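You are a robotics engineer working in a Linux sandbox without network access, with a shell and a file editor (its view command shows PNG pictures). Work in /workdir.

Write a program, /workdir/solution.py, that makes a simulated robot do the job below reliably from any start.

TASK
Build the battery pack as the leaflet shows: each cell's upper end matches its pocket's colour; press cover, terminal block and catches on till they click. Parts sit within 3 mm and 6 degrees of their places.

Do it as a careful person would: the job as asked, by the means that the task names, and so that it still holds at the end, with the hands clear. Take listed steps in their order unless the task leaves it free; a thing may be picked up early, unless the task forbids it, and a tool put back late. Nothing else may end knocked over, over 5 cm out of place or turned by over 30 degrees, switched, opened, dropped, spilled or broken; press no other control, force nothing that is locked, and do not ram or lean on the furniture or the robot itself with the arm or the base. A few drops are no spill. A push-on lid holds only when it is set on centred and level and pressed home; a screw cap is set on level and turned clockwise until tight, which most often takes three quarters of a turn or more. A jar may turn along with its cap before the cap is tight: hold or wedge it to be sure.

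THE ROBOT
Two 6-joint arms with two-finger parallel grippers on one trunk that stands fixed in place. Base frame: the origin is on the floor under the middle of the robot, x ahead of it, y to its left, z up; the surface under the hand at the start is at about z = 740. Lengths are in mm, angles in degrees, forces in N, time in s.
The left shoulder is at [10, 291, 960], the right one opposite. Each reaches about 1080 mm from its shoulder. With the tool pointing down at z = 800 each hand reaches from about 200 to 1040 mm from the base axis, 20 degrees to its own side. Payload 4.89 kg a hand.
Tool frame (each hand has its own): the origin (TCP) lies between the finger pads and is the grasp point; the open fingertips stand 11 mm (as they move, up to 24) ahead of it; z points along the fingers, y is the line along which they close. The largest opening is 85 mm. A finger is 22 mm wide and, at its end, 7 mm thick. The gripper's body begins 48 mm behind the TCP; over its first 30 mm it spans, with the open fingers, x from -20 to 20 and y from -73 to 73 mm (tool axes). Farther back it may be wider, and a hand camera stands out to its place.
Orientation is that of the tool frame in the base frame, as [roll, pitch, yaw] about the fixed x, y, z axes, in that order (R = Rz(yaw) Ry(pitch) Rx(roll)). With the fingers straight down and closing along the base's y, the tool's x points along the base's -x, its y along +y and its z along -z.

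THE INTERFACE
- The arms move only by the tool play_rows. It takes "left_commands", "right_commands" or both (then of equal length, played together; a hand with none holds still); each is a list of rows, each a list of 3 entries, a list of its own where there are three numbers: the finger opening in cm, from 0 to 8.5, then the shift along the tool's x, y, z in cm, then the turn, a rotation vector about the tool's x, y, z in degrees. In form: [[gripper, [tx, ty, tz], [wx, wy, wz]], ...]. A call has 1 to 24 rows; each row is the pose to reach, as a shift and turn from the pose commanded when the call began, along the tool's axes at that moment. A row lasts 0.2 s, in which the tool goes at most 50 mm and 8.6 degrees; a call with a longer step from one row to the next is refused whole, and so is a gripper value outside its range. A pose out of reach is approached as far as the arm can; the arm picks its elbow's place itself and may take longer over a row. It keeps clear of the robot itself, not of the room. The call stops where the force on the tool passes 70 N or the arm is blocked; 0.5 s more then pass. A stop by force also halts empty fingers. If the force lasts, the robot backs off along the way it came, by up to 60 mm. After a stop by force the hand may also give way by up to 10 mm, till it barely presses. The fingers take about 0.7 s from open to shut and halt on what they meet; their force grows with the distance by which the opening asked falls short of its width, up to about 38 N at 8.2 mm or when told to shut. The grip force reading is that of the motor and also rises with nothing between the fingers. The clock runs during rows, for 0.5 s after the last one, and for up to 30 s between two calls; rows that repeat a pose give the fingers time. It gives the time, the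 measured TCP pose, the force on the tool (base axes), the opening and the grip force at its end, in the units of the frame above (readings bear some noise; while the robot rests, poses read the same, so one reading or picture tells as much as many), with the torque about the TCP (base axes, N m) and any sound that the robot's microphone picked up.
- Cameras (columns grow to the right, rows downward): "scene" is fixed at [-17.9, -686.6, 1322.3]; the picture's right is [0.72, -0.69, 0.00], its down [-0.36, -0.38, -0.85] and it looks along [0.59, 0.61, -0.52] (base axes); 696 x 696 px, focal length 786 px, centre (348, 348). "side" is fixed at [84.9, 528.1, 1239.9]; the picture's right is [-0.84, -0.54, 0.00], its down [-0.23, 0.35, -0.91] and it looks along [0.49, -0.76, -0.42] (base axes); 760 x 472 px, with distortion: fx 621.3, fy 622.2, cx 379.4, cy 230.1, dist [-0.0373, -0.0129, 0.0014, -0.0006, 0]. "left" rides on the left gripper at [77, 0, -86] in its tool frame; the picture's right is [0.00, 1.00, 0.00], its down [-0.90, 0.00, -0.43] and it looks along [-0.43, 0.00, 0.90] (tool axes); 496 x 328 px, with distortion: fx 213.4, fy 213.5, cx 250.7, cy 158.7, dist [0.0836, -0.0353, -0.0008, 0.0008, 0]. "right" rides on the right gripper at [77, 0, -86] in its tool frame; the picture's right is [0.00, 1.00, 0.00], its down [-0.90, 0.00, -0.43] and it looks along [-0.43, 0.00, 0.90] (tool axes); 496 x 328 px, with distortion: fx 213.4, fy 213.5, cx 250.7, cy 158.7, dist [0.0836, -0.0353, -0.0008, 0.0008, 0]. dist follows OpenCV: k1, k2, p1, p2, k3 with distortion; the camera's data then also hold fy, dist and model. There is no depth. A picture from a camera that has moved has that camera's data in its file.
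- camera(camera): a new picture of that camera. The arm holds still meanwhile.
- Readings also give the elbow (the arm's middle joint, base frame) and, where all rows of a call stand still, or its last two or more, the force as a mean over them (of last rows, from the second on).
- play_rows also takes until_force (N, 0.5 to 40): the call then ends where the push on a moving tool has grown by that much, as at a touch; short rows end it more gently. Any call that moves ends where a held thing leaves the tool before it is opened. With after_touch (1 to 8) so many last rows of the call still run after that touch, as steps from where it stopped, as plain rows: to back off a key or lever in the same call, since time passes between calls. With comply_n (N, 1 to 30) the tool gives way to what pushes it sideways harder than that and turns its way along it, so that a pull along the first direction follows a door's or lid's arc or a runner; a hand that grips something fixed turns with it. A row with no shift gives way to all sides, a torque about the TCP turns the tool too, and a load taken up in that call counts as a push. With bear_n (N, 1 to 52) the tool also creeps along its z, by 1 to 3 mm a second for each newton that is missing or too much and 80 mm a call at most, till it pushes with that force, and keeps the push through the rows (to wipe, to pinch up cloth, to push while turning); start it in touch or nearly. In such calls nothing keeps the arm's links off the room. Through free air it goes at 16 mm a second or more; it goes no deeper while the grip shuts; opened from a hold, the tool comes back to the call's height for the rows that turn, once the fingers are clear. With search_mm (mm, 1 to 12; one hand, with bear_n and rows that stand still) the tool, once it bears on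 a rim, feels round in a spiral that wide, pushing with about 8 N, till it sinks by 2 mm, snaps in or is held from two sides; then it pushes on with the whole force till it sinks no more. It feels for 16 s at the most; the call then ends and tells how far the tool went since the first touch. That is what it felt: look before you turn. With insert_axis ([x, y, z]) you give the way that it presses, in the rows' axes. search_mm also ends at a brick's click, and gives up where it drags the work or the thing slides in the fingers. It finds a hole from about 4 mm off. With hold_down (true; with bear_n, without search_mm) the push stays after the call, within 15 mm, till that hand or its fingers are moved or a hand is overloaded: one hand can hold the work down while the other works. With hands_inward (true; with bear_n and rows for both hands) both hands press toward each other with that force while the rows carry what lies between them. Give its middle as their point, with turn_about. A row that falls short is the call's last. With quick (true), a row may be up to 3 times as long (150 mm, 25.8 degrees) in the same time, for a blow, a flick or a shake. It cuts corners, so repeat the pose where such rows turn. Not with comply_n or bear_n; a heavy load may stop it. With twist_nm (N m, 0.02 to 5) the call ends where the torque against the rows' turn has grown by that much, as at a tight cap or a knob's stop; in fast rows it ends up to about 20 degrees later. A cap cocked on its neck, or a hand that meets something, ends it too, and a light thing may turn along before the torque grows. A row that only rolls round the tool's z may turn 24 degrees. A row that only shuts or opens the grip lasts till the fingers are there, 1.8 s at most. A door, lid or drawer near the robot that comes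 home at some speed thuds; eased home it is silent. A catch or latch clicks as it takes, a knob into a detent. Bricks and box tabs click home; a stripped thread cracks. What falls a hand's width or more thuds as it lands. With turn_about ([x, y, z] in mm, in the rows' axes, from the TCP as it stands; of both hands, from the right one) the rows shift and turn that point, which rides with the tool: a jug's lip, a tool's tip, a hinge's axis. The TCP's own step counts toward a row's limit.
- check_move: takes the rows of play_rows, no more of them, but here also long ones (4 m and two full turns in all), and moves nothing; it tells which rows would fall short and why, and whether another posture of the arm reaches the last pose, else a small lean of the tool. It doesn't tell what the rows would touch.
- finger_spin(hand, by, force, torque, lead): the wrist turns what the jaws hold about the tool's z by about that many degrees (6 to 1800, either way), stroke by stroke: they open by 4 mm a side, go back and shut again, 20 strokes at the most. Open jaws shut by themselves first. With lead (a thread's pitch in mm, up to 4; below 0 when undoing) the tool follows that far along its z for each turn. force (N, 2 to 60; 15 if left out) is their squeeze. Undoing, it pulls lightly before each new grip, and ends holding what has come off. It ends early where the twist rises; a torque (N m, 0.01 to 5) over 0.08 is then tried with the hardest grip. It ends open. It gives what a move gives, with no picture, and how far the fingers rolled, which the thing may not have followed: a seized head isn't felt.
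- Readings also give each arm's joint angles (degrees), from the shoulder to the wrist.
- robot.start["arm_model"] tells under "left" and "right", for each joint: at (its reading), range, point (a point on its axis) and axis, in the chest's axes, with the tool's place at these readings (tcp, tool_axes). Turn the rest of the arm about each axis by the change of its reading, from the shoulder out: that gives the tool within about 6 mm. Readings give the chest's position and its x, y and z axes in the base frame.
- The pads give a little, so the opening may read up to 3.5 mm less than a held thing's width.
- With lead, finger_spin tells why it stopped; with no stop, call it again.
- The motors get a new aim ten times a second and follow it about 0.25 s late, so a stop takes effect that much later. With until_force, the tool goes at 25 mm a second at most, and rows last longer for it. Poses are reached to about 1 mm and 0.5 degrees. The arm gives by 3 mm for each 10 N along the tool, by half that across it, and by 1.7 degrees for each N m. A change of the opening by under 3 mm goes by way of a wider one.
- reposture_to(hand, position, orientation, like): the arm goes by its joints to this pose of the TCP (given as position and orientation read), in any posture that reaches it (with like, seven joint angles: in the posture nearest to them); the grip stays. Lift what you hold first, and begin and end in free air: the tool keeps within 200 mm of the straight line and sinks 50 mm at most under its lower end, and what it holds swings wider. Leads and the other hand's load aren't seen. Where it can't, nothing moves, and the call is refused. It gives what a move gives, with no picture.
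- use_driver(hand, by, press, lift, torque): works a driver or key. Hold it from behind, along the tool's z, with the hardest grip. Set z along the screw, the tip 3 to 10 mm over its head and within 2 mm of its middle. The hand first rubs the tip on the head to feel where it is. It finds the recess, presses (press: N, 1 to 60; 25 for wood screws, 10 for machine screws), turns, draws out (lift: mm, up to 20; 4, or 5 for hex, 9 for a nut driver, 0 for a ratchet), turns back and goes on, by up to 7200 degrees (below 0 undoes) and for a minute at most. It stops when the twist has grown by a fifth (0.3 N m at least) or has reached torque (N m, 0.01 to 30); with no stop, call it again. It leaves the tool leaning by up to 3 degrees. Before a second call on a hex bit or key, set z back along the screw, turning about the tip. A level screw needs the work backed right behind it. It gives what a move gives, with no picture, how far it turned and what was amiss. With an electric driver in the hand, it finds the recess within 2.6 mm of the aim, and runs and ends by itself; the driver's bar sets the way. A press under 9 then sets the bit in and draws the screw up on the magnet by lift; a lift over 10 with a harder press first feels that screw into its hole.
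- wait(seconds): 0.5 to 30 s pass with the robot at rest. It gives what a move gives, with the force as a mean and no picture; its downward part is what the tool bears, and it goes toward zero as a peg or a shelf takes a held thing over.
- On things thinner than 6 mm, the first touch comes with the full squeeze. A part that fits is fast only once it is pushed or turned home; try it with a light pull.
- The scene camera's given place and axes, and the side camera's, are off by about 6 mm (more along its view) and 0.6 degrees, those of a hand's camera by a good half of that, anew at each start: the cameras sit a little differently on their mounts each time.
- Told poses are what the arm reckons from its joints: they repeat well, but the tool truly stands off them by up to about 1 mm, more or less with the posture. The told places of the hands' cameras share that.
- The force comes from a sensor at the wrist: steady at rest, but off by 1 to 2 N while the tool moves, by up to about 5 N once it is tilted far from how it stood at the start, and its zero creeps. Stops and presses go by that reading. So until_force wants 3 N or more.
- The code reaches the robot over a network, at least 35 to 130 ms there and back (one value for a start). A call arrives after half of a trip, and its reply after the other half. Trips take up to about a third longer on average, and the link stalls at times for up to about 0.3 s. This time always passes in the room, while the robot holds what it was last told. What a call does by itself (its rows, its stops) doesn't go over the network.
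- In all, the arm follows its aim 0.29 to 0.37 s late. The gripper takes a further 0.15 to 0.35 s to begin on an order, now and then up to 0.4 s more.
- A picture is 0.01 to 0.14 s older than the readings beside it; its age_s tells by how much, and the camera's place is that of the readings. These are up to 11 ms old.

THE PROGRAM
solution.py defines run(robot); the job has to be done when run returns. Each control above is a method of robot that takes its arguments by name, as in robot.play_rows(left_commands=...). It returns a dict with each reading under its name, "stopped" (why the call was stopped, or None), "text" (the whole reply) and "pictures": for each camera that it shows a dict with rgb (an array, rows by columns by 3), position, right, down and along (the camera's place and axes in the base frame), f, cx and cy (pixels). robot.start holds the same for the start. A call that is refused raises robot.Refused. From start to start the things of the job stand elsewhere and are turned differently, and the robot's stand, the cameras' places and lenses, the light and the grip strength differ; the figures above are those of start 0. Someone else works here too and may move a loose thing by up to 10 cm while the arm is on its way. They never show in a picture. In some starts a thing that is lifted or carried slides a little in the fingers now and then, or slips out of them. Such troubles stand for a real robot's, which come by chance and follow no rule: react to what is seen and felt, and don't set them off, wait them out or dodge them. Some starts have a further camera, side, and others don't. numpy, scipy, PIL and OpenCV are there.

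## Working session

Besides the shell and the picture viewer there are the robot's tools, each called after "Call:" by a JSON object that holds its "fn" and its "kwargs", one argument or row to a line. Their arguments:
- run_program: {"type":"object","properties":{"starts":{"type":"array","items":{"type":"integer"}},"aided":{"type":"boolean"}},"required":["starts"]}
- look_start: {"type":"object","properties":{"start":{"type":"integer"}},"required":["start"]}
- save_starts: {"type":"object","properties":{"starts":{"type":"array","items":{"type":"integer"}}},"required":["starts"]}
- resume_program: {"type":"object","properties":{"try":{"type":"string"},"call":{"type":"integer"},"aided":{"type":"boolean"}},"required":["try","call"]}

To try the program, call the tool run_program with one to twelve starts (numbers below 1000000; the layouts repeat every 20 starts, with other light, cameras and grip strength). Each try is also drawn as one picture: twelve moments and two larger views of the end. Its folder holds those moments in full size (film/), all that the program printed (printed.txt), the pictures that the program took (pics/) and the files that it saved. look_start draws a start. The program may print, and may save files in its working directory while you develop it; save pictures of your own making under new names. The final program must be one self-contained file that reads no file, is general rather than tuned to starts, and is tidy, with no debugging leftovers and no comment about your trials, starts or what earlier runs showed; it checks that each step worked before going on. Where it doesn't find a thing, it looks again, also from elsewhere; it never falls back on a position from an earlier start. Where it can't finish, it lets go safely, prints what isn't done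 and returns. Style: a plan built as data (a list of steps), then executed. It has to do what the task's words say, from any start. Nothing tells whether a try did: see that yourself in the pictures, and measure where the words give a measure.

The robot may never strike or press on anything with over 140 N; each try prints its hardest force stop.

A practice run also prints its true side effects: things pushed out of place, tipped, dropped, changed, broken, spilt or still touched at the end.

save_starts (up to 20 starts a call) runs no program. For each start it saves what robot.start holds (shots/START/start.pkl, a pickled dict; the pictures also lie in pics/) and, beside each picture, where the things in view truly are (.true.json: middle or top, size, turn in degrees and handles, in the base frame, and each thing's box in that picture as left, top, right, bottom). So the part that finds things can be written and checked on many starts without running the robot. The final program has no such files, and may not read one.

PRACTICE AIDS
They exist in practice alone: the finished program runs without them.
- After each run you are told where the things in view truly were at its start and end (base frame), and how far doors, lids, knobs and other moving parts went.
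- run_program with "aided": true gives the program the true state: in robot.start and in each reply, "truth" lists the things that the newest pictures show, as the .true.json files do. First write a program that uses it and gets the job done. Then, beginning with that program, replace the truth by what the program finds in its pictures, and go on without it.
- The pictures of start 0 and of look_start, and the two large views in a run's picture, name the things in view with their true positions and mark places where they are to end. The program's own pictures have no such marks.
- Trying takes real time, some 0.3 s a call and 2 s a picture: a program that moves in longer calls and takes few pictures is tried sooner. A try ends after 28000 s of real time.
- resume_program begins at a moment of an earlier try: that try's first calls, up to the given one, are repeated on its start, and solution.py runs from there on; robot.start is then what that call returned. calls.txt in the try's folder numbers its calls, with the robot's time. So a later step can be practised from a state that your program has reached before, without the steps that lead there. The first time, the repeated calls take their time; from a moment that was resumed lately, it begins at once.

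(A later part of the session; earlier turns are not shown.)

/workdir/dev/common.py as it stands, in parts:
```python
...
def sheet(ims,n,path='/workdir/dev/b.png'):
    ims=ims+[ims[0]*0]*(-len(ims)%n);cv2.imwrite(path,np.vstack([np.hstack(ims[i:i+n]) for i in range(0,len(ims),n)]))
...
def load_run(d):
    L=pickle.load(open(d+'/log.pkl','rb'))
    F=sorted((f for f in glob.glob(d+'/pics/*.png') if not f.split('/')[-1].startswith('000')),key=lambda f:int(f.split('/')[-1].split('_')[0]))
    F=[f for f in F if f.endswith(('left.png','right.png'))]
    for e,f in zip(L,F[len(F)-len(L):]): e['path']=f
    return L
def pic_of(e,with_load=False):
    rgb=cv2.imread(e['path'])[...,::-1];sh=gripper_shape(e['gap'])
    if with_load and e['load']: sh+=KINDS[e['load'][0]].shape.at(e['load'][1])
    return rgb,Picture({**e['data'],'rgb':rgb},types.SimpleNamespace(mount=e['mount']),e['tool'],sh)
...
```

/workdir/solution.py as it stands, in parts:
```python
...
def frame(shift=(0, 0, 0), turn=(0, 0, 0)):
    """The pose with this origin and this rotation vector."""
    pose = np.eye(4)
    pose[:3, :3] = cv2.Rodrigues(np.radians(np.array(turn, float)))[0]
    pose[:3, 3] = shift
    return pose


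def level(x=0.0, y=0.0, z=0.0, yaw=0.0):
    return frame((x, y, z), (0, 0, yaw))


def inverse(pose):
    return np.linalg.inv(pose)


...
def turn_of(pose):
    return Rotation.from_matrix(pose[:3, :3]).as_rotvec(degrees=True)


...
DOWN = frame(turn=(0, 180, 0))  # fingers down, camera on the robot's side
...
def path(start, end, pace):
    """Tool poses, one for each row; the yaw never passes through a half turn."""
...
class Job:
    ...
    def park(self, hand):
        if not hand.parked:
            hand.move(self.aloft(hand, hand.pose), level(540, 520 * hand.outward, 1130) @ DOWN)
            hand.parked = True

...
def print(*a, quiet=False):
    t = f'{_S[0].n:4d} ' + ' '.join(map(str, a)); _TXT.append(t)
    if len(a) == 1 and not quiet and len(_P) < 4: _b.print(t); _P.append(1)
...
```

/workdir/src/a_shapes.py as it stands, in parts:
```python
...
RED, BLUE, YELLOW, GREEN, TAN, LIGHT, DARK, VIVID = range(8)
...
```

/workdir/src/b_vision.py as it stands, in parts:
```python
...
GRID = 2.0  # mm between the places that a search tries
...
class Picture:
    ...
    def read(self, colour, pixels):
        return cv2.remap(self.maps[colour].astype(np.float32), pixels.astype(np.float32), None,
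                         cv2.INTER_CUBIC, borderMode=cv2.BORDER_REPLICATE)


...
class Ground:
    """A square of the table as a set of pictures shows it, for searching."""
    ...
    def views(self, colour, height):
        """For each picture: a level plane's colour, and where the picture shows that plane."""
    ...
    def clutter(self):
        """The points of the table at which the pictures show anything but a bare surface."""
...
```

```bash
cd /workdir && cat src/d_job.py
```

```text
# ---------------------------------------------------------------- the plan

@dataclass(eq=False)
class Step:
    """One part of the leaflet's sequence. Poses and heights are in the shell's frame."""
    name: str
    kind: Kind
    place: np.ndarray
    entry: float  # how far over its place the part first meets the pack
    tolerance: float  # how closely it has to be lined up there
    adds: Shape  # to the look of the pack
    twist: float = 0.0  # of the fingers round a cell, to keep them off the posts
    let_go: float = 0.0  # how far over its place it is left to slide home
    clicks: bool = False


FLOOR, CELL_TOPS, SHELL_RIM = 4.0, 47.0, 28.0


def cell_step(number, x, y, colour):
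    kind = RED_CELL if colour == RED else BLUE_CELL
    post = min(POSTS, key=lambda post: abs(post - x))
    twist = -15 * np.sign((post - x) * y) if x else 0
    return Step(f"cell {number}", kind, level(x, y, FLOOR), SHELL_RIM - FLOOR, 0.6,
                solid(circle(25, corners=8), 20, CELL_LENGTH), twist, 0 if y > 0 else 13)


def click_step(name, kind, x, z, entry, adds):
    return Step(name, kind, level(x, 0, SHELL_RIM + z), entry, 0.4, adds, clicks=True)


PLAN = [
    *(cell_step(number, *pocket) for number, pocket in enumerate(POCKETS, 1)),
    Step("link plate", PLATE, level(z=CELL_TOPS), 9, 0.35, PLATE.shape),
    click_step("cover", COVER, 0, 0, 21, cover_top()),
    click_step("terminal block", TERMINAL, 0, 67.6, 6, TERMINAL.shape),
    click_step("first catch", CATCH, STUDS[0], 37.6, 6, CATCH.shape),
    click_step("second catch", CATCH, STUDS[1], 37.6, 6, CATCH.shape),
]


# ---------------------------------------------------------------- the job

FAMILIES = [(RED_CELL, BLUE_CELL, LYING_CELL), (PLATE,), (COVER,), (TERMINAL,), (CATCH,)]
SURVEY_SPOTS = [(330, 300), (330, 60), (540, 60), (750, 60), (750, 300), (540, 300)]
SURVEY_YAWS = (0, 30, -30)
SURVEY_HEIGHT = 1045.0
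SURE, LIKELY = 0.6, 0.45  # the share of a shape's edges that has to agree with the pictures
MAX_YAW = 100.0
ATTEMPTS = 8


def grip_pose(kind, yaw, lean=0.0):
    """The tool's pose in the frame of a part that it holds."""
    pads = level(z=kind.tip_height + tip_reach(20) - PADS[2, 3], yaw=yaw)
    return pads @ frame(turn=(0, -lean, 0)) @ DOWN @ inverse(PADS)


class Job:
    def __init__(self, robot):
        readings = dict(robot.start)
        self.hands = [Hand(robot, side, readings) for side in ("left", "right")]
        self.active = self.hands[0]
        self.setbacks = (Setback, robot.Refused)
        self.done = []
        self.pack = None
        self.loose = []
        self.clutter = None
        self.spots = []
        self.surveys = 0
        self.up_to_date = False

    # -- moving about

    def other(self, hand):
        return self.hands[hand is self.hands[0]]

    def park(self, hand):
        if not hand.parked:
            hand.move(self.aloft(hand, hand.pose), level(540, 520 * hand.outward, 1130) @ DOWN)
            hand.parked = True

    def aloft(self, hand, tool):
        """This pose, raised until the fingers and their load pass over all things."""
        tallest = max([78] + [step.place[2, 3] + step.kind.size[2] for step in self.done])
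        below = max(tip_reach(0), hand.load.pose[2, 3]) if hand.load else tip_reach(0)
        return raised(tool, max(0, TABLE + tallest + 12 + below - tool[2, 3]))

    def travel(self, hand, tool):
        """Brings a hand to rest over a pose, at a safe height, with the other out of its way."""
        self.park(self.other(hand))
        self.active, hand.parked = hand, False
        hand.move(self.aloft(hand, hand.pose), self.aloft(hand, tool), rest=2)

    def clear_hands(self):
        """Backs the hands away from wherever they are, and has them put down what they hold."""
        for hand in self.hands:
            if not hand.parked:
                hand.move(hand.pose @ level(z=-35), pace=15)
        for hand in self.hands:
            if hand.load:
                self.set_down(hand)

    # -- finding things

    def pack_kind(self):
        """The pack as it looks now."""
        shape = SHELL.shape + union(step.adds.at(step.place) for step in self.done)
        sketch = SHELL.sketch + union(step.kind.sketch.at(step.place) for step in self.done)
        shown = ~hidden(sketch.edges[:, 0] + 3 * UP, 1e4 * UP, shape.solids)
        return Kind("pack", SHELL.size, shape, Shape(sketch.edges[shown], sketch.colours[shown]),
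                    360, {}, 0)

    def survey(self):
        """Pictures of the whole work place from high above it, from other sides each time."""
        pictures = []
        yaw = SURVEY_YAWS[self.surveys % len(SURVEY_YAWS)]
        self.surveys += 1
        for hand in (self.active, self.other(self.active)):
            self.travel(hand, raised(hand.pose, max(0, SURVEY_HEIGHT - hand.pose[2, 3])))
            hand.opening = 85.0
            for x, y in SURVEY_SPOTS:
                self.travel(hand, level(x, y * hand.outward, SURVEY_HEIGHT, yaw) @ DOWN)
                pictures.append(hand.look())
        return pictures

    def find_pack(self, pictures):
        kind = self.pack_kind()
        found = [(pose, score) for picture in pictures
                 for pose, score in Ground([picture], picture.tool[:2, 3], 300).find(kind, 3, 5)
                 if score > LIKELY]
        if not found:
            raise Setback("the shell is not in sight")

        def support(pose):
            return sum(score ** 6 for other, score in found
                       if apart(pose, other) < 13 and pose[:, 0] @ other[:, 0] > 0.9)

        best, _ = max(found, key=lambda item: support(item[0]) + item[1] / 100)
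        self.pack = raised(best, TABLE - best[2, 3])

    def calibrate(self, hand):
        """Finds how the camera really sits on the hand, from views of the shell from all round."""
        matches = []
        for yaw, back, height in ((-75, 0, 880), (0, 0, 855), (0, 30, 960), (75, 0, 880)):
            over = level(*self.pack[:2, 3], height, yaw)
            self.travel(hand, hand.within_reach(over @ level(-back) @ DOWN))
            picture = hand.look()
            found = Ground([picture], self.pack[:2, 3], 110).find(SHELL, 3, 5)
            if not found or found[0][1] < SURE or apart(found[0][0], self.pack) > 16:
                raise Setback("the shell is no longer where it was seen")
            matches.append(match(SHELL.shape, found[0][0], picture, 1))

        def misses(trial):
            mount, pack = frame(trial[:3], trial[3:6]), self.pack @ level(*trial[6:])
            return np.concatenate([m.misses(pack, m.picture.camera @ mount) for m in matches])

        values = np.zeros(10)
        for tolerance in (20, 5, 2, 1, 0.7):
            values = solve(misses, values, (4, 4, 4, 0.5, 0.5, 0.5, 20, 20, 0, 20), tolerance)
        if np.median(np.abs(misses(values))) > 0.6:
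            raise Setback("the views of the shell do not agree")
        hand.mount, hand.calibrated = hand.mount @ frame(values[:3], values[3:6]), True
        self.pack = self.pack @ level(*values[6:])

    def find_parts(self, pictures):
        """Finds as many parts of each family as the plan still needs, and what else stands about."""
        ground = Ground(pictures, (580, 0), 500)
        wanted = {family: sum(step.kind in family for step in PLAN if step not in self.done)
                  for family in FAMILIES}
        found = [(score, family, Part(kind, pose))
                 for family, count in wanted.items() if count for kind in family
                 for pose, score in ground.find(kind, 12 if max(kind.size) < 50 else 4)
                 if score > LIKELY]
        things = [Part(SHELL, self.pack)]
        for score, family, part in sorted(found, key=lambda item: -item[0]):
            if all(thing.distance([part.pose[:3, 3]])[0] > 5 for thing in things):
                print('found' if wanted[family] else 'extra', part.kind.name, round(score, 2), part.pose[:2, 3].round(), quiet=True)
                if wanted[family]:
                    wanted[family] -= 1
                    things.append(part)
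        self.loose = things[1:]
        clutter = ground.clutter()
        self.clutter = KDTree(clutter[np.min([thing.distance(clutter) for thing in things], 0) > 22])
        self.spots += [(a.pose[:3, 3] + b.pose[:3, 3]) / 2
                       for i, a in enumerate(things) for b in things[i:]]

    def take_stock(self):
        self.clear_hands()
        pictures = self.survey()
        self.find_pack(pictures)
        for hand in (self.active, self.other(self.active)):
            if not hand.calibrated:
                self.calibrate(hand)
        self.find_parts(pictures)
        self.up_to_date = True

    def room(self, points, apart_from=None):
        """The horizontal distance of points from the nearest thing on the table."""
        things = [Part(SHELL, self.pack)] + [part for part in self.loose if part is not apart_from]
        unknown = self.clutter.query(points * (1, 1, 0) + TABLE * UP)[0]
        return np.min([unknown] + [thing.distance(points) for thing in things], 0)

    def relocate_pack(self, picture):
        pose, score = fit(self.pack_kind().shape, self.pack, [picture], SHELL.freedom())
        print('pack', round(score, 2), (pose - self.pack)[:2, 3].round(1), round(yaw_of(pose), 1))
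        if score < LIKELY or apart(pose, self.pack) > 6:
            raise Setback("the pack is no longer where it was seen")
        self.pack = pose

    # -- taking a part

    def placing_pose(self, step, held):
        """The tool's pose that sets a part, held like this, in its place."""
        if not step.kind.period:
            held = held @ level(yaw=attitude(inverse(held))[2] - step.twist)
        tools = [self.pack @ step.place @ level(yaw=yaw) @ inverse(held) for yaw in (0, 180)]
        return min(tools, key=lambda tool: abs(attitude(tool)[2]))

    def builder(self):
        """The hand that reaches the pack more easily."""
        return min(self.hands, key=lambda hand: hand.strain(self.pack @ DOWN))

    def crowding(self, part, tool, width):
        """How close the open fingers come to other things: 0 with room to spare."""
        outer = (width + FINGER_ROOM) / 2
        points = carry(tool, [(x, side * (outer + y), 20) for x, y, side
                              in product((-12, 0, 12), (0, 8, 16), (1, -1))])
        return float((np.maximum(0, 1 - self.room(points, part) / 14) ** 2).sum()) * 2

    def grips(self, part, hands, step):
        """The ways to take a part: cost, hand, the tool's pose on the part, the part's width."""
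        kind = part.kind
        yaws = [(yaw + turn, width) for yaw, width in kind.grips.items()
                for turn in range(0, 360, 180 if kind.period else 10)]
        for (yaw, width), lean in product(yaws, (0, 10, 20)):
            grip = grip_pose(kind, yaw, lean)
            tool = part.pose @ grip
            turned = abs(attitude(tool)[2]) / MAX_YAW
            if turned <= 1:
                cost = self.crowding(part, tool, width) + 0.3 * turned + lean / 4
                target = self.placing_pose(step, inverse(grip_pose(kind, yaw)))
                for hand in hands:
                    effort = hand.strain(tool) + min(5, hand.strain(target)) * (len(hands) > 1)
                    yield cost + effort + 0.3 * (hand is not self.active), hand, grip, width

    def pick(self, kind, hands, step):
        """Takes the handiest part of a kind off the table. Returns the hand that holds it."""
        options = [(*way, part) for part in self.loose if part.kind is kind
                   for way in self.grips(part, hands, step)]
        if not options:
            raise Setback(f"no {kind.name} is in sight")
        _, hand, grip, width, part = min(options, key=lambda option: option[0])
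        hand.opening = width + FINGER_ROOM
        self.travel(hand, hand.within_reach(part.pose @ grip @ level(-12)))
        pose, score = fit(kind.shape, part.pose, [hand.look()], kind.freedom())
        print('pick', hand.side, round(score, 2), part.pose[:2, 3].round(), round(apart(pose, part.pose), 1))
        if score < SURE or apart(pose, part.pose) > 6:
            raise Setback(f"the {kind.name} is no longer where it was seen")
        part.pose = pose
        tool = pose @ grip
        hand.move(self.aloft(hand, tool))
        if hand.feel(raised(tool, 15), 7) or hand.feel(tool, 7):
            raise Setback(f"the fingers met something beside the {kind.name}")
        hand.close_on(part, grip, width)
        self.loose.remove(part)
        hand.move(raised(hand.pose, 10), pace=5)
        return hand

    def set_down(self, hand):
        """Stands the held part where there is room for it and both hands can reach it."""
        kind, grip = hand.load.kind, inverse(hand.load.pose)
        outline = patch(rectangle(*kind.size[:2]), 0, LIGHT, spacing=20).edges[:, 0]

        def cost(pose):
            strain = sum(other.strain(pose @ DOWN) for other in self.hands) + hand.strain(pose @ grip)
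            room = min(45, self.room(carry(pose, outline)).min())
            return strain + apart(pose, hand.pose) / 200 - room / 4

        pose = min((level(*spot, yaw - attitude(grip)[2])
                    for spot in self.spots for yaw in (0, -60, 60)), key=cost)
        self.travel(hand, pose @ grip)
        self.loose.append(Part(kind, pose))
        if hand.feel(raised(pose @ grip, 12), 6):
            raise Setback(f"the place chosen for the {kind.name} was not free")
        hand.feel(raised(pose @ grip, -10), 4, pace=2)
        hand.release(FINGER_ROOM)

    def hand_over(self, giver, kind):
        """Passes a cell to the other hand, which takes it by its free end."""
        taker = self.other(giver)
        in_tool = giver.load.pose @ TURNED_OVER
        in_tool = in_tool @ level(yaw=-yaw_of(in_tool))
        giving = level(380, 0, 1080, -40 * giver.outward) @ frame(turn=(0, -55, 0)) @ DOWN
        cell = giving @ level(z=-CELL_LENGTH / 2)
        grip = grip_pose(kind, 0)
        self.travel(giver, cell @ inverse(in_tool))
        taker.opening, taker.parked = 22 + FINGER_ROOM, False
        taker.move(level(440, 260 * taker.outward, 1080) @ DOWN,
                   level(0, 60 * taker.outward) @ cell @ grip @ level(z=-50),
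                   cell @ grip @ level(z=-50), rest=2)
        shape = kind.shape + gripper_shape(giver.gap).at(inverse(in_tool))
        pose, score = fit(shape, giver.pose @ in_tool, [taker.look()],
                          (5, 5, 0.3, 0, 0, 0), (6, 4, 2, 1.5, 1))
        print('handover', round(score, 2), (inverse(giver.pose @ in_tool) @ pose)[:3, 3].round(1))
        taker.steer(pose @ grip @ level(z=-18), 0.6)
        if score < SURE or taker.feel(pose @ grip, 7):
            raise Setback("the cell was not in the hand as expected")
        taker.close_on(Part(kind, pose), grip, 22)
        giver.release(FINGER_ROOM)
        self.travel(taker, level(420, 100 * taker.outward, 1000) @ DOWN)
        return taker

    def fetch(self, step):
        """Gets the step's part into a hand, the right way up."""
        kind = step.kind
        if kind.period or any(part.kind is kind for part in self.loose):
            return self.pick(kind, self.hands, step)
        giver = self.other(self.builder())
        self.pick(RED_CELL if kind is BLUE_CELL else BLUE_CELL, [giver], step)
        return self.hand_over(giver, kind)

    # -- fitting a part

    def viewpoint(self, hand, tool):
        """A pose near this one from which the hand's camera sees much of the pack."""
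        pack, carried = self.pack_kind().shape.at(self.pack), hand.outline()

        def worth(view):
            solids = pack.solids + carried.at(view).solids
            seen = ~hidden(pack.edges[:, 0], (view @ hand.mount)[:3, 3], solids)
            return seen.sum() * (1 - apart(view, tool) / 200 - (view[0, 3] - tool[0, 3]) / 600)

        offsets = product((0, -30, -60), (0, -45, 45, -90, 90))
        return max((self.aloft(hand, hand.within_reach(tool @ level(x, y))) for x, y in offsets),
                   key=worth)

    def line_up(self, hand, step):
        """Brings the part to the pack and looks at both. Tells whether it can go in from this grip."""
        tool = self.placing_pose(step, hand.load.pose)
        leaning = np.linalg.norm(attitude(tool)[:2]) > 3
        if leaning or (hand.strain(tool) > 1 and hand is not self.builder()):
            return False
        self.travel(hand, self.viewpoint(hand, tool))
        picture = hand.look(with_load=False)
        if hand.load_has_slid(picture):
            return False
        picture.solids = hand.outline().at(picture.tool).solids
        self.relocate_pack(picture)
        return True

    def install(self, hand, step):
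        """Lowers the part into its place, presses it on if it has to click, and lets go."""
        tool = self.placing_pose(step, hand.load.pose)

        def height():
            return hand.pose[2, 3] - tool[2, 3]

        hand.move(self.aloft(hand, tool))
        if hand.feel(raised(tool, step.entry + 9), 6):
            raise Setback(f"the {step.kind.name} met something over the pack")
        hand.steer(raised(tool, step.entry + 2), step.tolerance)
        touched = hand.feel(raised(tool, step.let_go or -3), 4, pace=2)
        print('down', touched, (hand.pose - tool)[:3, 3].round(1), hand.clicks)
        if step.clicks and not hand.clicks:
            hand.press(15, **({"search_mm": 3} if height() > 3 else {}))
            print('pressed', (hand.pose - tool)[:3, 3].round(1), hand.clicks)
        if height() > step.let_go + 3.5 and not hand.clicks:
            raise Setback(f"the {step.kind.name} did not go in")
        hand.release(7)

    def is_in_place(self, hand, step):
        tool = self.placing_pose(step, inverse(grip_pose(step.kind, 0)))
        self.travel(hand, hand.within_reach(tool @ level(-20)))
        picture = hand.look()
        place = self.pack @ step.place
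        around = Shape(solids=self.pack_kind().shape.at(inverse(step.place)).solids)
        pose, score = fit(step.kind.shape + around, place, [picture], step.kind.freedom())
        print('check', round(score, 2), (inverse(place) @ pose)[:2, 3].round(1))
        return score > SURE and apart(pose, place) < 4

    def press_home(self, hand, step):
        """Pushes on a part that sits in its place, with the shut fingertips."""
        top = self.placing_pose(step, inverse(level(z=step.kind.size[2] + tip_reach(0)) @ DOWN))
        hand.opening = 0.0
        self.travel(hand, raised(top, 20))
        hand.set_fingers(0.0)
        if not hand.feel(raised(top, -4), 4, pace=2):
            raise Setback(f"the fingers did not find the {step.kind.name}")
        hand.press(35)
        print('pressed home', (hand.pose - top)[:3, 3].round(1), hand.clicks)
        if not hand.clicks and hand.pose[2, 3] > top[2, 3] + 2:
            raise Setback(f"the {step.kind.name} did not click")

    # -- the steps

    def attempt(self, step):
        """One go at a step. Tells whether it is done, rather than its part only put ready."""
        sits = False
        if not self.up_to_date:
            self.take_stock()
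            sits = self.surveys > 1 and self.is_in_place(self.builder(), step)
        if not sits:
            hand = self.fetch(step)
            if not self.line_up(hand, step):
                self.set_down(hand)
                return False
            self.install(hand, step)
            if not self.is_in_place(hand, step):
                raise Setback(f"the {step.kind.name} is not seen in its place")
        if step.clicks and not any(hand.clicks for hand in self.hands):
            self.press_home(self.active, step)
        return True

    def perform(self, step):
        """Tells whether the step could be done."""
        print('==', step.name)
        for hand in self.hands:
            hand.clicks = 0
        for _ in range(ATTEMPTS):
            try:
                if self.attempt(step):
                    self.done.append(step)
                    return True
            except self.setbacks as setback:
                print(f"{step.name}: {setback}")
                self.up_to_date = False
        return False

    def withdraw(self):
        for action in (self.clear_hands, lambda: self.park(self.active),
                       lambda: self.park(self.other(self.active))):
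            try:
                action()
            except self.setbacks as setback:
                print(f"While clearing the hands: {setback}")


def run(robot):
    job = Job(robot)
    for step in PLAN:
        if not job.perform(step):
            break
    job.withdraw()
    missing = [step.name for step in PLAN if step not in job.done]
    print("Not done: " + ", ".join(missing) if missing else "The battery pack is built.")
```

```bash
cd /workdir && cat dev/tail.py dev/ev.py dev/common.py dev/bench.py
```

```text
import pickle as _pk, traceback as _tb, time as _tm, builtins as _b
np.set_printoptions(suppress=True)
_run = run
_P = []; _LOG = []; _CALLS = []; _J = []; _S = []; _TXT = []
_KNOWN = ('time', 'left_', 'right_', 'chest', 'left joints', 'right joints')
def print(*a, quiet=False):
    t = f'{_S[0].n:4d} ' + ' '.join(map(str, a)); _TXT.append(t)
    if len(a) == 1 and not quiet and len(_P) < 4: _b.print(t); _P.append(1)
class _Spy:
    def __init__(s, r): s.r = r; s.n = 0; s.start = r.start; s.Refused = r.Refused; s.truth = None
    def __getattr__(s, name):
        def call(**kw):
            o = getattr(s.r, name)(**kw); s.n += 1
            s.truth = o.get('truth')
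            _CALLS.append(dict(n=s.n, name=name, by=[f.name for f in _tb.extract_stack()[-6:-1]], kw=kw, **{k: v for k, v in o.items() if k not in ('pictures', 'text')}))
            if name != 'camera':
                x = [l for l in o['text'].split('\n') if not l.startswith(_KNOWN) and 'as much as was asked' not in l]
                if x: print('   >', ' | '.join(x)[:400])
            return o
        return call
_pi = Picture.__init__
def _init(self, data, hand, tool, load):
    _pi(self, data, hand, tool, load)
    d = {k: v for k, v in data.items() if k != 'rgb'}
    _LOG.append(dict(n=hand.robot.n, side=hand.side, data=d, tool=tool, gap=hand.gap, mount=hand.mount, truth=hand.robot.truth,
                     load=hand.load and (hand.load.kind.name, hand.load.pose), pack=_J[0].pack, done=[PLAN.index(s) for s in _J[0].done], by=_tb.extract_stack()[-3].name))
Picture.__init__ = _init
_ji = Job.__init__
def _jinit(self, robot): _J.append(self); _ji(self, robot)
Job.__init__ = _jinit
def run(robot):
    _S.append(_Spy(robot)); t = _tm.process_time()
    try: _run(_S[0])
    except Exception: print(_tb.format_exc()[-900:])
    _pk.dump(_LOG, open('log.pkl', 'wb')); _pk.dump(_CALLS, open('calls.pkl', 'wb')); print('cpu', round(_tm.process_time() - t))
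    open('log.txt', 'w').write('\n'.join(_TXT) + '\n')
import sys,pickle,re,numpy as np
for d in sys.argv[1:]:
    C=pickle.load(open(d+'/calls.pkl','rb'));print('#',d);k=0
    for l in open(d+'/log.txt'):
        l=l.rstrip();m=re.match(r'\s*(\d+) (.*)',l)
        if not m: print(l);continue
        n=int(m[1]);t=m[2];w=t.split();v=[float(x) for x in re.findall(r'-?\d+\.?\d*',t)]
        show=False
        if w[0]=='held': show=np.linalg.norm(v[1:4])>=3 or v[4]>=2.5 or v[0]<.55
        elif w[0] in('pack','check','pick','handover'): show=v[0]<.6
        elif w[0]=='found': show=v[0]<.58
        elif w[0]=='extra': show=v[0]>.6
        elif w[0] in('==','down','cpu','pressed'): pass
        elif w[0]=='>': show='snap' not in t and 'went since' not in t;t=t[:110]
        else:
            show=True;c=[c for c in C[:n] if c['name']!='camera'][-1];s='left' if 'left_commands' in c['kw'] else 'right'
            if ':' in t: t=t[:70]+f" @{s[0]} {[round(x) for x in c[s+'_position']]} {'/'.join(c['by'][-4:-1])}"
        if show and k<16: print(n,t);k+=1
import sys,pickle,time,glob,types
exec(''.join(open(f).read() for f in sorted(glob.glob('/workdir/src/[a-z]_*.py'))))
def TT(p,R):
    M=np.eye(4);M[:3,:3]=R;M[:3,3]=p;return M
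NOM=TT([76.85,0,-86],Rotation.from_euler('xyz',[-25.49,0,90],degrees=True).as_matrix())
def draw(rgb,pic,shape,pose,half=30,size=420,centre=None):
    pl=shape.at(pose);sight=pic.camera[:3,3]-pl.edges[:,0];f=np.einsum('nfk,nk->nf',pl.edges[:,3:],sight).prod(1)<=0
    f&=pic.sees(pl.edges[:,0],pl.solids);u=pic.project(pl.edges[f,0]);m=match(shape,pose,pic,1)
    c=pic.project(pl.edges[:,0]).mean(0) if centre is None else np.array(centre);k=size/2/half
    im=cv2.warpAffine(rgb[...,::-1],np.array([[k,0,size/2-k*c[0]],[0,k,size/2-k*c[1]]]),(size,size),flags=cv2.INTER_CUBIC)
    for p in u: cv2.circle(im,tuple(np.round((p-c)*k+size/2).astype(int)),2 if k>4 else 1,(255,0,255),-1)
    if len(m.points):
        for p in pic.project(carry(pose,m.points))[abs(m.misses(pose))<1]: cv2.circle(im,tuple(np.round((p-c)*k+size/2).astype(int)),2 if k>4 else 1,(0,255,0),-1)
    return im
def sheet(ims,n,path='/workdir/dev/b.png'):
    ims=ims+[ims[0]*0]*(-len(ims)%n);cv2.imwrite(path,np.vstack([np.hstack(ims[i:i+n]) for i in range(0,len(ims),n)]))
KINDS={k.name:k for k in list(globals().values()) if isinstance(k,Kind)}
def load_run(d):
    L=pickle.load(open(d+'/log.pkl','rb'))
    F=sorted((f for f in glob.glob(d+'/pics/*.png') if not f.split('/')[-1].startswith('000')),key=lambda f:int(f.split('/')[-1].split('_')[0]))
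    F=[f for f in F if f.endswith(('left.png','right.png'))]
    for e,f in zip(L,F[len(F)-len(L):]): e['path']=f
    return L
def pic_of(e,with_load=False):
    rgb=cv2.imread(e['path'])[...,::-1];sh=gripper_shape(e['gap'])
    if with_load and e['load']: sh+=KINDS[e['load'][0]].shape.at(e['load'][1])
    return rgb,Picture({**e['data'],'rgb':rgb},types.SimpleNamespace(mount=e['mount']),e['tool'],sh)
def pack_of(e):
    j=Job.__new__(Job);j.done=[PLAN[i] for i in e['done']];return j.pack_kind()
# usage: bench.py run-dirs ; survey (last one in each run) true/false scores + close-up scores
exec(open('/workdir/dev/common.py').read())
from multiprocessing import Pool
cv2.setNumThreads(1)
def kind_of(t):
    n=t['name']
    if n=='battery cell': return RED_CELL if t['tilt']<20 else BLUE_CELL if t['tilt']>160 else LYING_CELL
    return {'battery shell':SHELL,'link plate':PLATE,'battery cover':COVER,'terminal block':TERMINAL,'release catch':CATCH}[n]
def one(d):
    L=load_run(d);M={e['side']:e['mount'] for e in L};S=[e for e in L if e['by']=='survey'];S=S[-12:] if d.endswith('start3') else S[:12]
    for e in S: e['mount']=M[e['side']]
    truth=list({tuple(t['centre']):t for e in S for t in e['truth']}.values());G=Ground([pic_of(e)[1] for e in S],(580,0),500);o=d[9:].ljust(9)
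    for k,nm in ((RED_CELL,'R'),(BLUE_CELL,'B'),(LYING_CELL,'L'),(PLATE,'P'),(COVER,'C'),(TERMINAL,'T'),(CATCH,'K')):
        r=G.find(k,12 if max(k.size)<50 else 4);tt=[t for t in truth if kind_of(t) is k and t['foot_top_z'][0]<742]
        good=min([max([s for q,s in r if np.linalg.norm(q[:2,3]-t['centre'][:2])<4],default=0) for t in tt],default=np.nan)
        bad=max([s for q,s in r if all(np.linalg.norm(q[:2,3]-t['centre'][:2])>max(t['size'][:2])*.6+5 for t in truth)],default=0)
        o+=f' {nm}{good*100:3.0f}/{bad*100:<2.0f}'
    A={}
    for e in L:
        if e['by']=='line_up' and e['load']:
            k=KINDS[e['load'][0]];p=pic_of(e)[1]
            A.setdefault('held',[]).append(fit(k.shape,e['tool']@e['load'][1],[p],(.3,1,6,0,0,0),(6,4,3,2,1.5,1))[1])
            A.setdefault('pack',[]).append(fit(pack_of(e).shape,e['pack'],[pic_of(e,True)[1]],SHELL.freedom())[1])
        if e['by'] in('pick','take'):
            t=min(e['truth'],key=lambda t:np.linalg.norm(e['tool'][:2,3]-t['centre'][:2]));k=kind_of(t)
            if t['tilt'] in(0,180):A.setdefault('pick',[]).append(fit(k.shape,level(*t['centre'][:2],740,t['yaw']),[pic_of(e)[1]],k.freedom())[1])
    return o+' '+' '.join(f'{k} {min(v)*100:.0f}/{np.median(v)*100:.0f}' for k,v in A.items())
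with Pool(2) as p: print('\n'.join(p.map(one,sys.argv[1:],1)))
```

```bash
cd /workdir && cp -r src dev/src_v009 && cat > dev/x_check.py <<'EOF'

def run(robot):
    job = Job(robot); h = job.hands[1]
    job.park(job.hands[0])
    def chk(tag, tool):
        ps = list(path(h.pose, tool, 40))[::-3][::-1]; b = inverse(h.pose)
        rows = [[8.5, ((b @ p)[:3, 3] / 10).tolist(), turn_of(b @ p).tolist()] for p in ps]
        r = robot.check_move(right_commands=rows)
        print(tag, len(rows), {k: str(v)[:420] for k, v in r.items()})
    chk('ok', level(500, 0, 870) @ DOWN)
    chk('near other', level(230, 230, 870, 0) @ DOWN)
    chk('far', level(1100, 200, 870, 0) @ DOWN)
    for yaw in (-50, 100):
        chk(f'lean{yaw}', level(550, 0, 760, yaw) @ frame(turn=(0, 60, 0)) @ DOWN)
EOF
cat src/[a-z]_*.py dev/x_check.py > solution.py; python3 -c "import solution"
python3 - <<'EOF'
import cv2,glob,numpy as np
ims=[cv2.resize(cv2.imread(sorted(glob.glob(f'/workdir/shots/{s}/pics/*scene.png'))[0]),(464,464),interpolation=cv2.INTER_AREA) for s in (0,3,8,11,14,18)]
cv2.imwrite('/workdir/dev/b.png',np.vstack([np.hstack(ims[:3]),np.hstack(ims[3:])]))
EOF
```

```text
(no output)
```

View /workdir/dev/b.png

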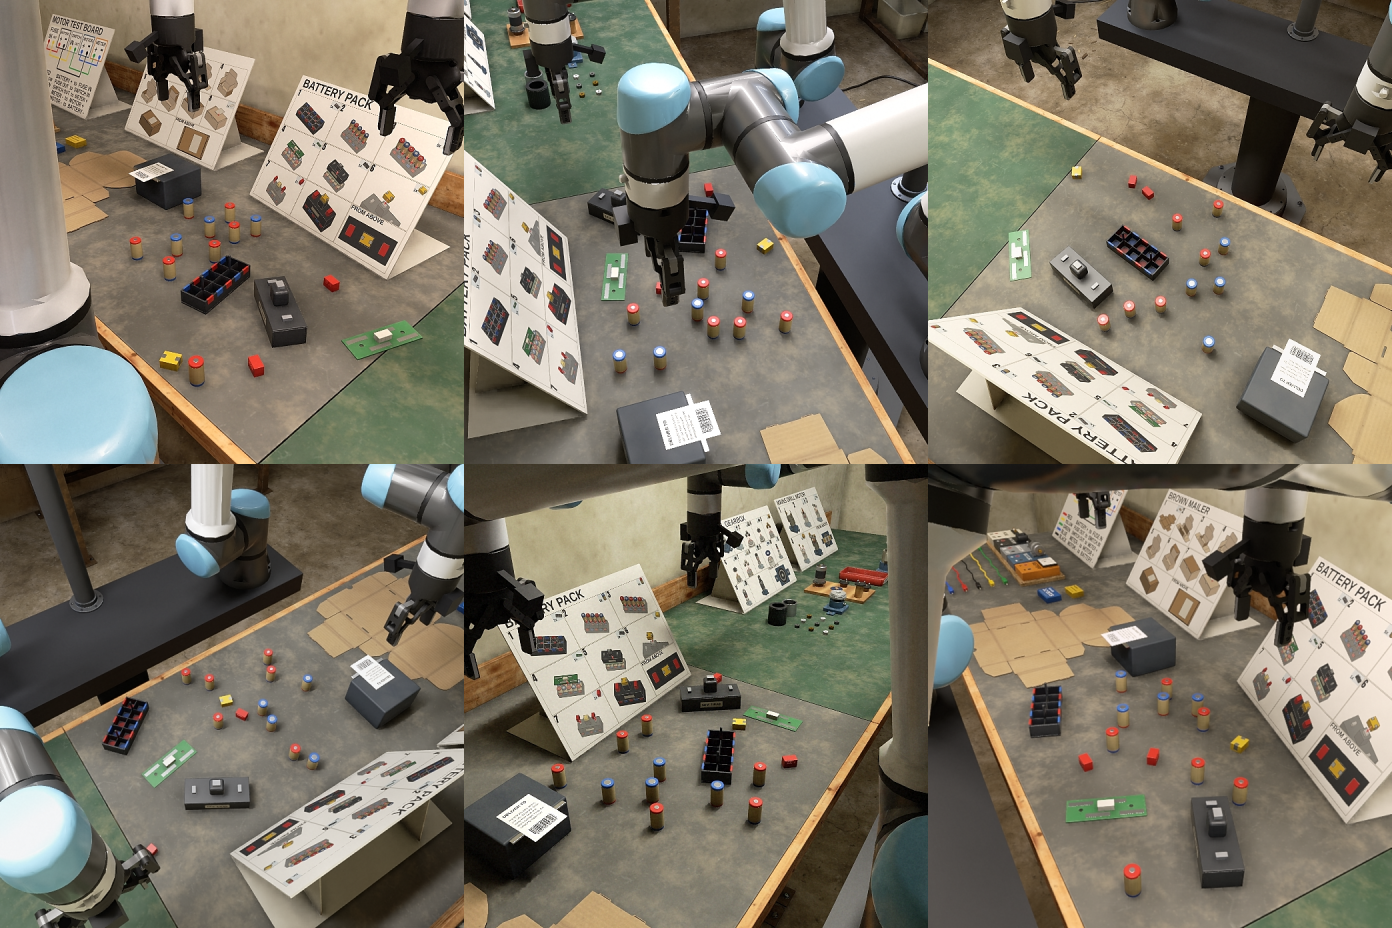

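Call:
{"fn": "run_program", "kwargs": {
  "starts": [18],
  "aided": true
}}

```text
start 18: the program ran to its end; ended at 2 s after 6 calls; force stops 0; side effects: none; picture: runs/010_start18/film.png
truly, at the start (base frame, mm): battery shell middle [317.0, 334.0, 767.0], turned -111.0 degrees; battery cell middle [479.0, 39.0, 761.0], turned -28.0 degrees; battery cell middle [579.0, 201.0, 761.0], turned 125.0 degrees; battery cell middle [554.0, 280.0, 761.0], turned -103.0 degrees; battery cell middle [390.0, 180.0, 761.0], turned -87.0 degrees; battery cell middle [522.0, 236.0, 761.0], turned 121.0 degrees; battery cell middle [564.0, 156.0, 761.0], turned 13.0 degrees; battery cell middle [436.0, 237.0, 761.0], turned 55.0 degrees; battery cell middle [513.0, -33.0, 761.0], turned 75.0 degrees; battery cell middle [484.0, 350.0, 761.0], turned 78.0 degrees; battery cell middle [294.0, -101.0, 761.0], turned -6.0 degrees; link plate middle [321.0, 52.0, 747.0], turned 158.0 degrees; battery cover middle [429.0, -93.0, 777.0], turned -115.0 degrees; terminal block middle [592.0, 77.0, 747.0], turned -156.0 degrees; release catch middle [438.0, 119.0, 749.0], turned -42.0 degrees; release catch middle [330.0, 160.0, 749.0], turned -179.0 degrees
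truly, at the end (base frame, mm): battery shell middle [317.0, 334.0, 767.0], turned -111.0 degrees; battery cell middle [479.0, 39.0, 761.0], turned -28.0 degrees; battery cell middle [579.0, 201.0, 761.0], turned 125.0 degrees; battery cell middle [554.0, 280.0, 761.0], turned -103.0 degrees; battery cell middle [390.0, 180.0, 761.0], turned -87.0 degrees; battery cell middle [522.0, 236.0, 761.0], turned 121.0 degrees; battery cell middle [564.0, 156.0, 761.0], turned 13.0 degrees; battery cell middle [436.0, 237.0, 761.0], turned 55.0 degrees; battery cell middle [513.0, -33.0, 761.0], turned 75.0 degrees; battery cell middle [484.0, 350.0, 761.0], turned 78.0 degrees; battery cell middle [294.0, -101.0, 761.0], turned -6.0 degrees; link plate middle [321.0, 52.0, 747.0], turned 158.0 degrees; battery cover middle [429.0, -93.0, 777.0], turned -115.0 degrees; terminal block middle [592.0, 77.0, 747.0], turned -156.0 degrees; release catch middle [438.0, 119.0, 749.0], turned -42.0 degrees; release catch middle [330.0, 160.0, 749.0], turned -179.0 degrees
re reaches the last pose from here; it does with the tool turned by [0.0, 30.0, 0.0] degrees about the base axes)', 'truth': "[{'name': 'battery shell', 'centre': [317.0, 334.0, 767.0], 'size': [134.0, 55.0, 54.0], 'yaw': -111.0, 'tilt': 0, 'foot_top_z': [740.0, 794.0]}, {'name': 'battery cell', 'centre': [479.0, 39.0, 761.0], 'size': [22.0, 22.0, 43.0], 'yaw': -28.0, 'tilt': 0, 'foot_top_z': [740.0, 783.0]}, {'name': 'battery cell', 'centre': [579.0, 201.0, 761.0], 'size': [22.0, 22.0, 43.0], 'yaw': 125.0, 'tilt': 180, 'foot_top_z': [740.0", 'pictures': '{}'}
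far 5 {'stopped': 'None', 'text': 'right hand would fall short: row 3, 4, 5 (row 3: joint 3 at its end (1 is at the shoulder); short by 103.0 mm and 0.0 degrees; no clear posture reaches the last pose from here)', 'right hand would fall short': 'row 3, 4, 5 (row 3: joint 3 at its end (1 is at the shoulder); short by 103.0 mm and 0.0 degrees; no clear posture reaches the last pose from here)', 'truth': "[{'name': 'battery shell', 'centre': [317.0, 334.0, 767.0], 'size': [134.0, 55.0, 54.0], 'yaw': -111.0, 'tilt': 0, 'foot_top_z': [740.0, 794.0]}, {'name': 'battery cell', 'centre': [479.0, 39.0, 761.0], 'size': [22.0, 22.0, 43.0], 'yaw': -28.0, 'tilt': 0, 'foot_top_z': [740.0, 783.0]}, {'name': 'battery cell', 'centre': [579.0, 201.0, 761.0], 'size': [22.0, 22.0, 43.0], 'yaw': 125.0, 'tilt': 180, 'foot_top_z': [740.0", 'pictures': '{}'}
lean-50 5 {'stopped': 'None', 'text': 'every row is in reach', 'every row is in reach': '', 'truth': "[{'name': 'battery shell', 'centre': [317.0, 334.0, 767.0], 'size': [134.0, 55.0, 54.0], 'yaw': -111.0, 'tilt': 0, 'foot_top_z': [740.0, 794.0]}, {'name': 'battery cell', 'centre': [479.0, 39.0, 761.0], 'size': [22.0, 22.0, 43.0], 'yaw': -28.0, 'tilt': 0, 'foot_top_z': [740.0, 783.0]}, {'name': 'battery cell', 'centre': [579.0, 201.0, 761.0], 'size': [22.0, 22.0, 43.0], 'yaw': 125.0, 'tilt': 180, 'foot_top_z': [740.0", 'pictures': '{}'}
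lean100 7 {'stopped': 'None', 'text': 'every row is in reach', 'every row is in reach': '', 'truth': "[{'name': 'battery shell', 'centre': [317.0, 334.0, 767.0], 'size': [134.0, 55.0, 54.0], 'yaw': -111.0, 'tilt': 0, 'foot_top_z': [740.0, 794.0]}, {'name': 'battery cell', 'centre': [479.0, 39.0, 761.0], 'size': [22.0, 22.0, 43.0], 'yaw': -28.0, 'tilt': 0, 'foot_top_z': [740.0, 783.0]}, {'name': 'battery cell', 'centre': [579.0, 201.0, 761.0], 'size': [22.0, 22.0, 43.0], 'yaw': 125.0, 'tilt': 180, 'foot_top_z': [740.0", 'pictures': '{}'}
```

```bash
cd /workdir && cat > dev/t_clutter.py <<'EOF'
exec(open('/workdir/dev/common.py').read())
ims=[]
for d in sys.argv[1:]:
    L=load_run(d);M={e['side']:e['mount'] for e in L};S=[e for e in L if e['by']=='survey'][:12]
    for e in S: e['mount']=M[e['side']]
    G=Ground([pic_of(e)[1] for e in S],(580,0),500)
    V=list(G.views(LIGHT,0));im=sum(v*s for v,s in V)/np.maximum(1,sum(s for v,s in V));im=cv2.cvtColor(im.clip(0,255).astype(np.uint8),cv2.COLOR_GRAY2BGR)
    c=((G.clutter()[:,:2]-G.places[0,0])/GRID).round().astype(int);im[c[:,0],c[:,1],2]=255
    ims.append(cv2.resize(im[::-1,::-1],(300,300),interpolation=cv2.INTER_AREA))
sheet(ims,5)
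EOF
python3 dev/t_clutter.py runs/009_start*
```

```text
(no output)
```

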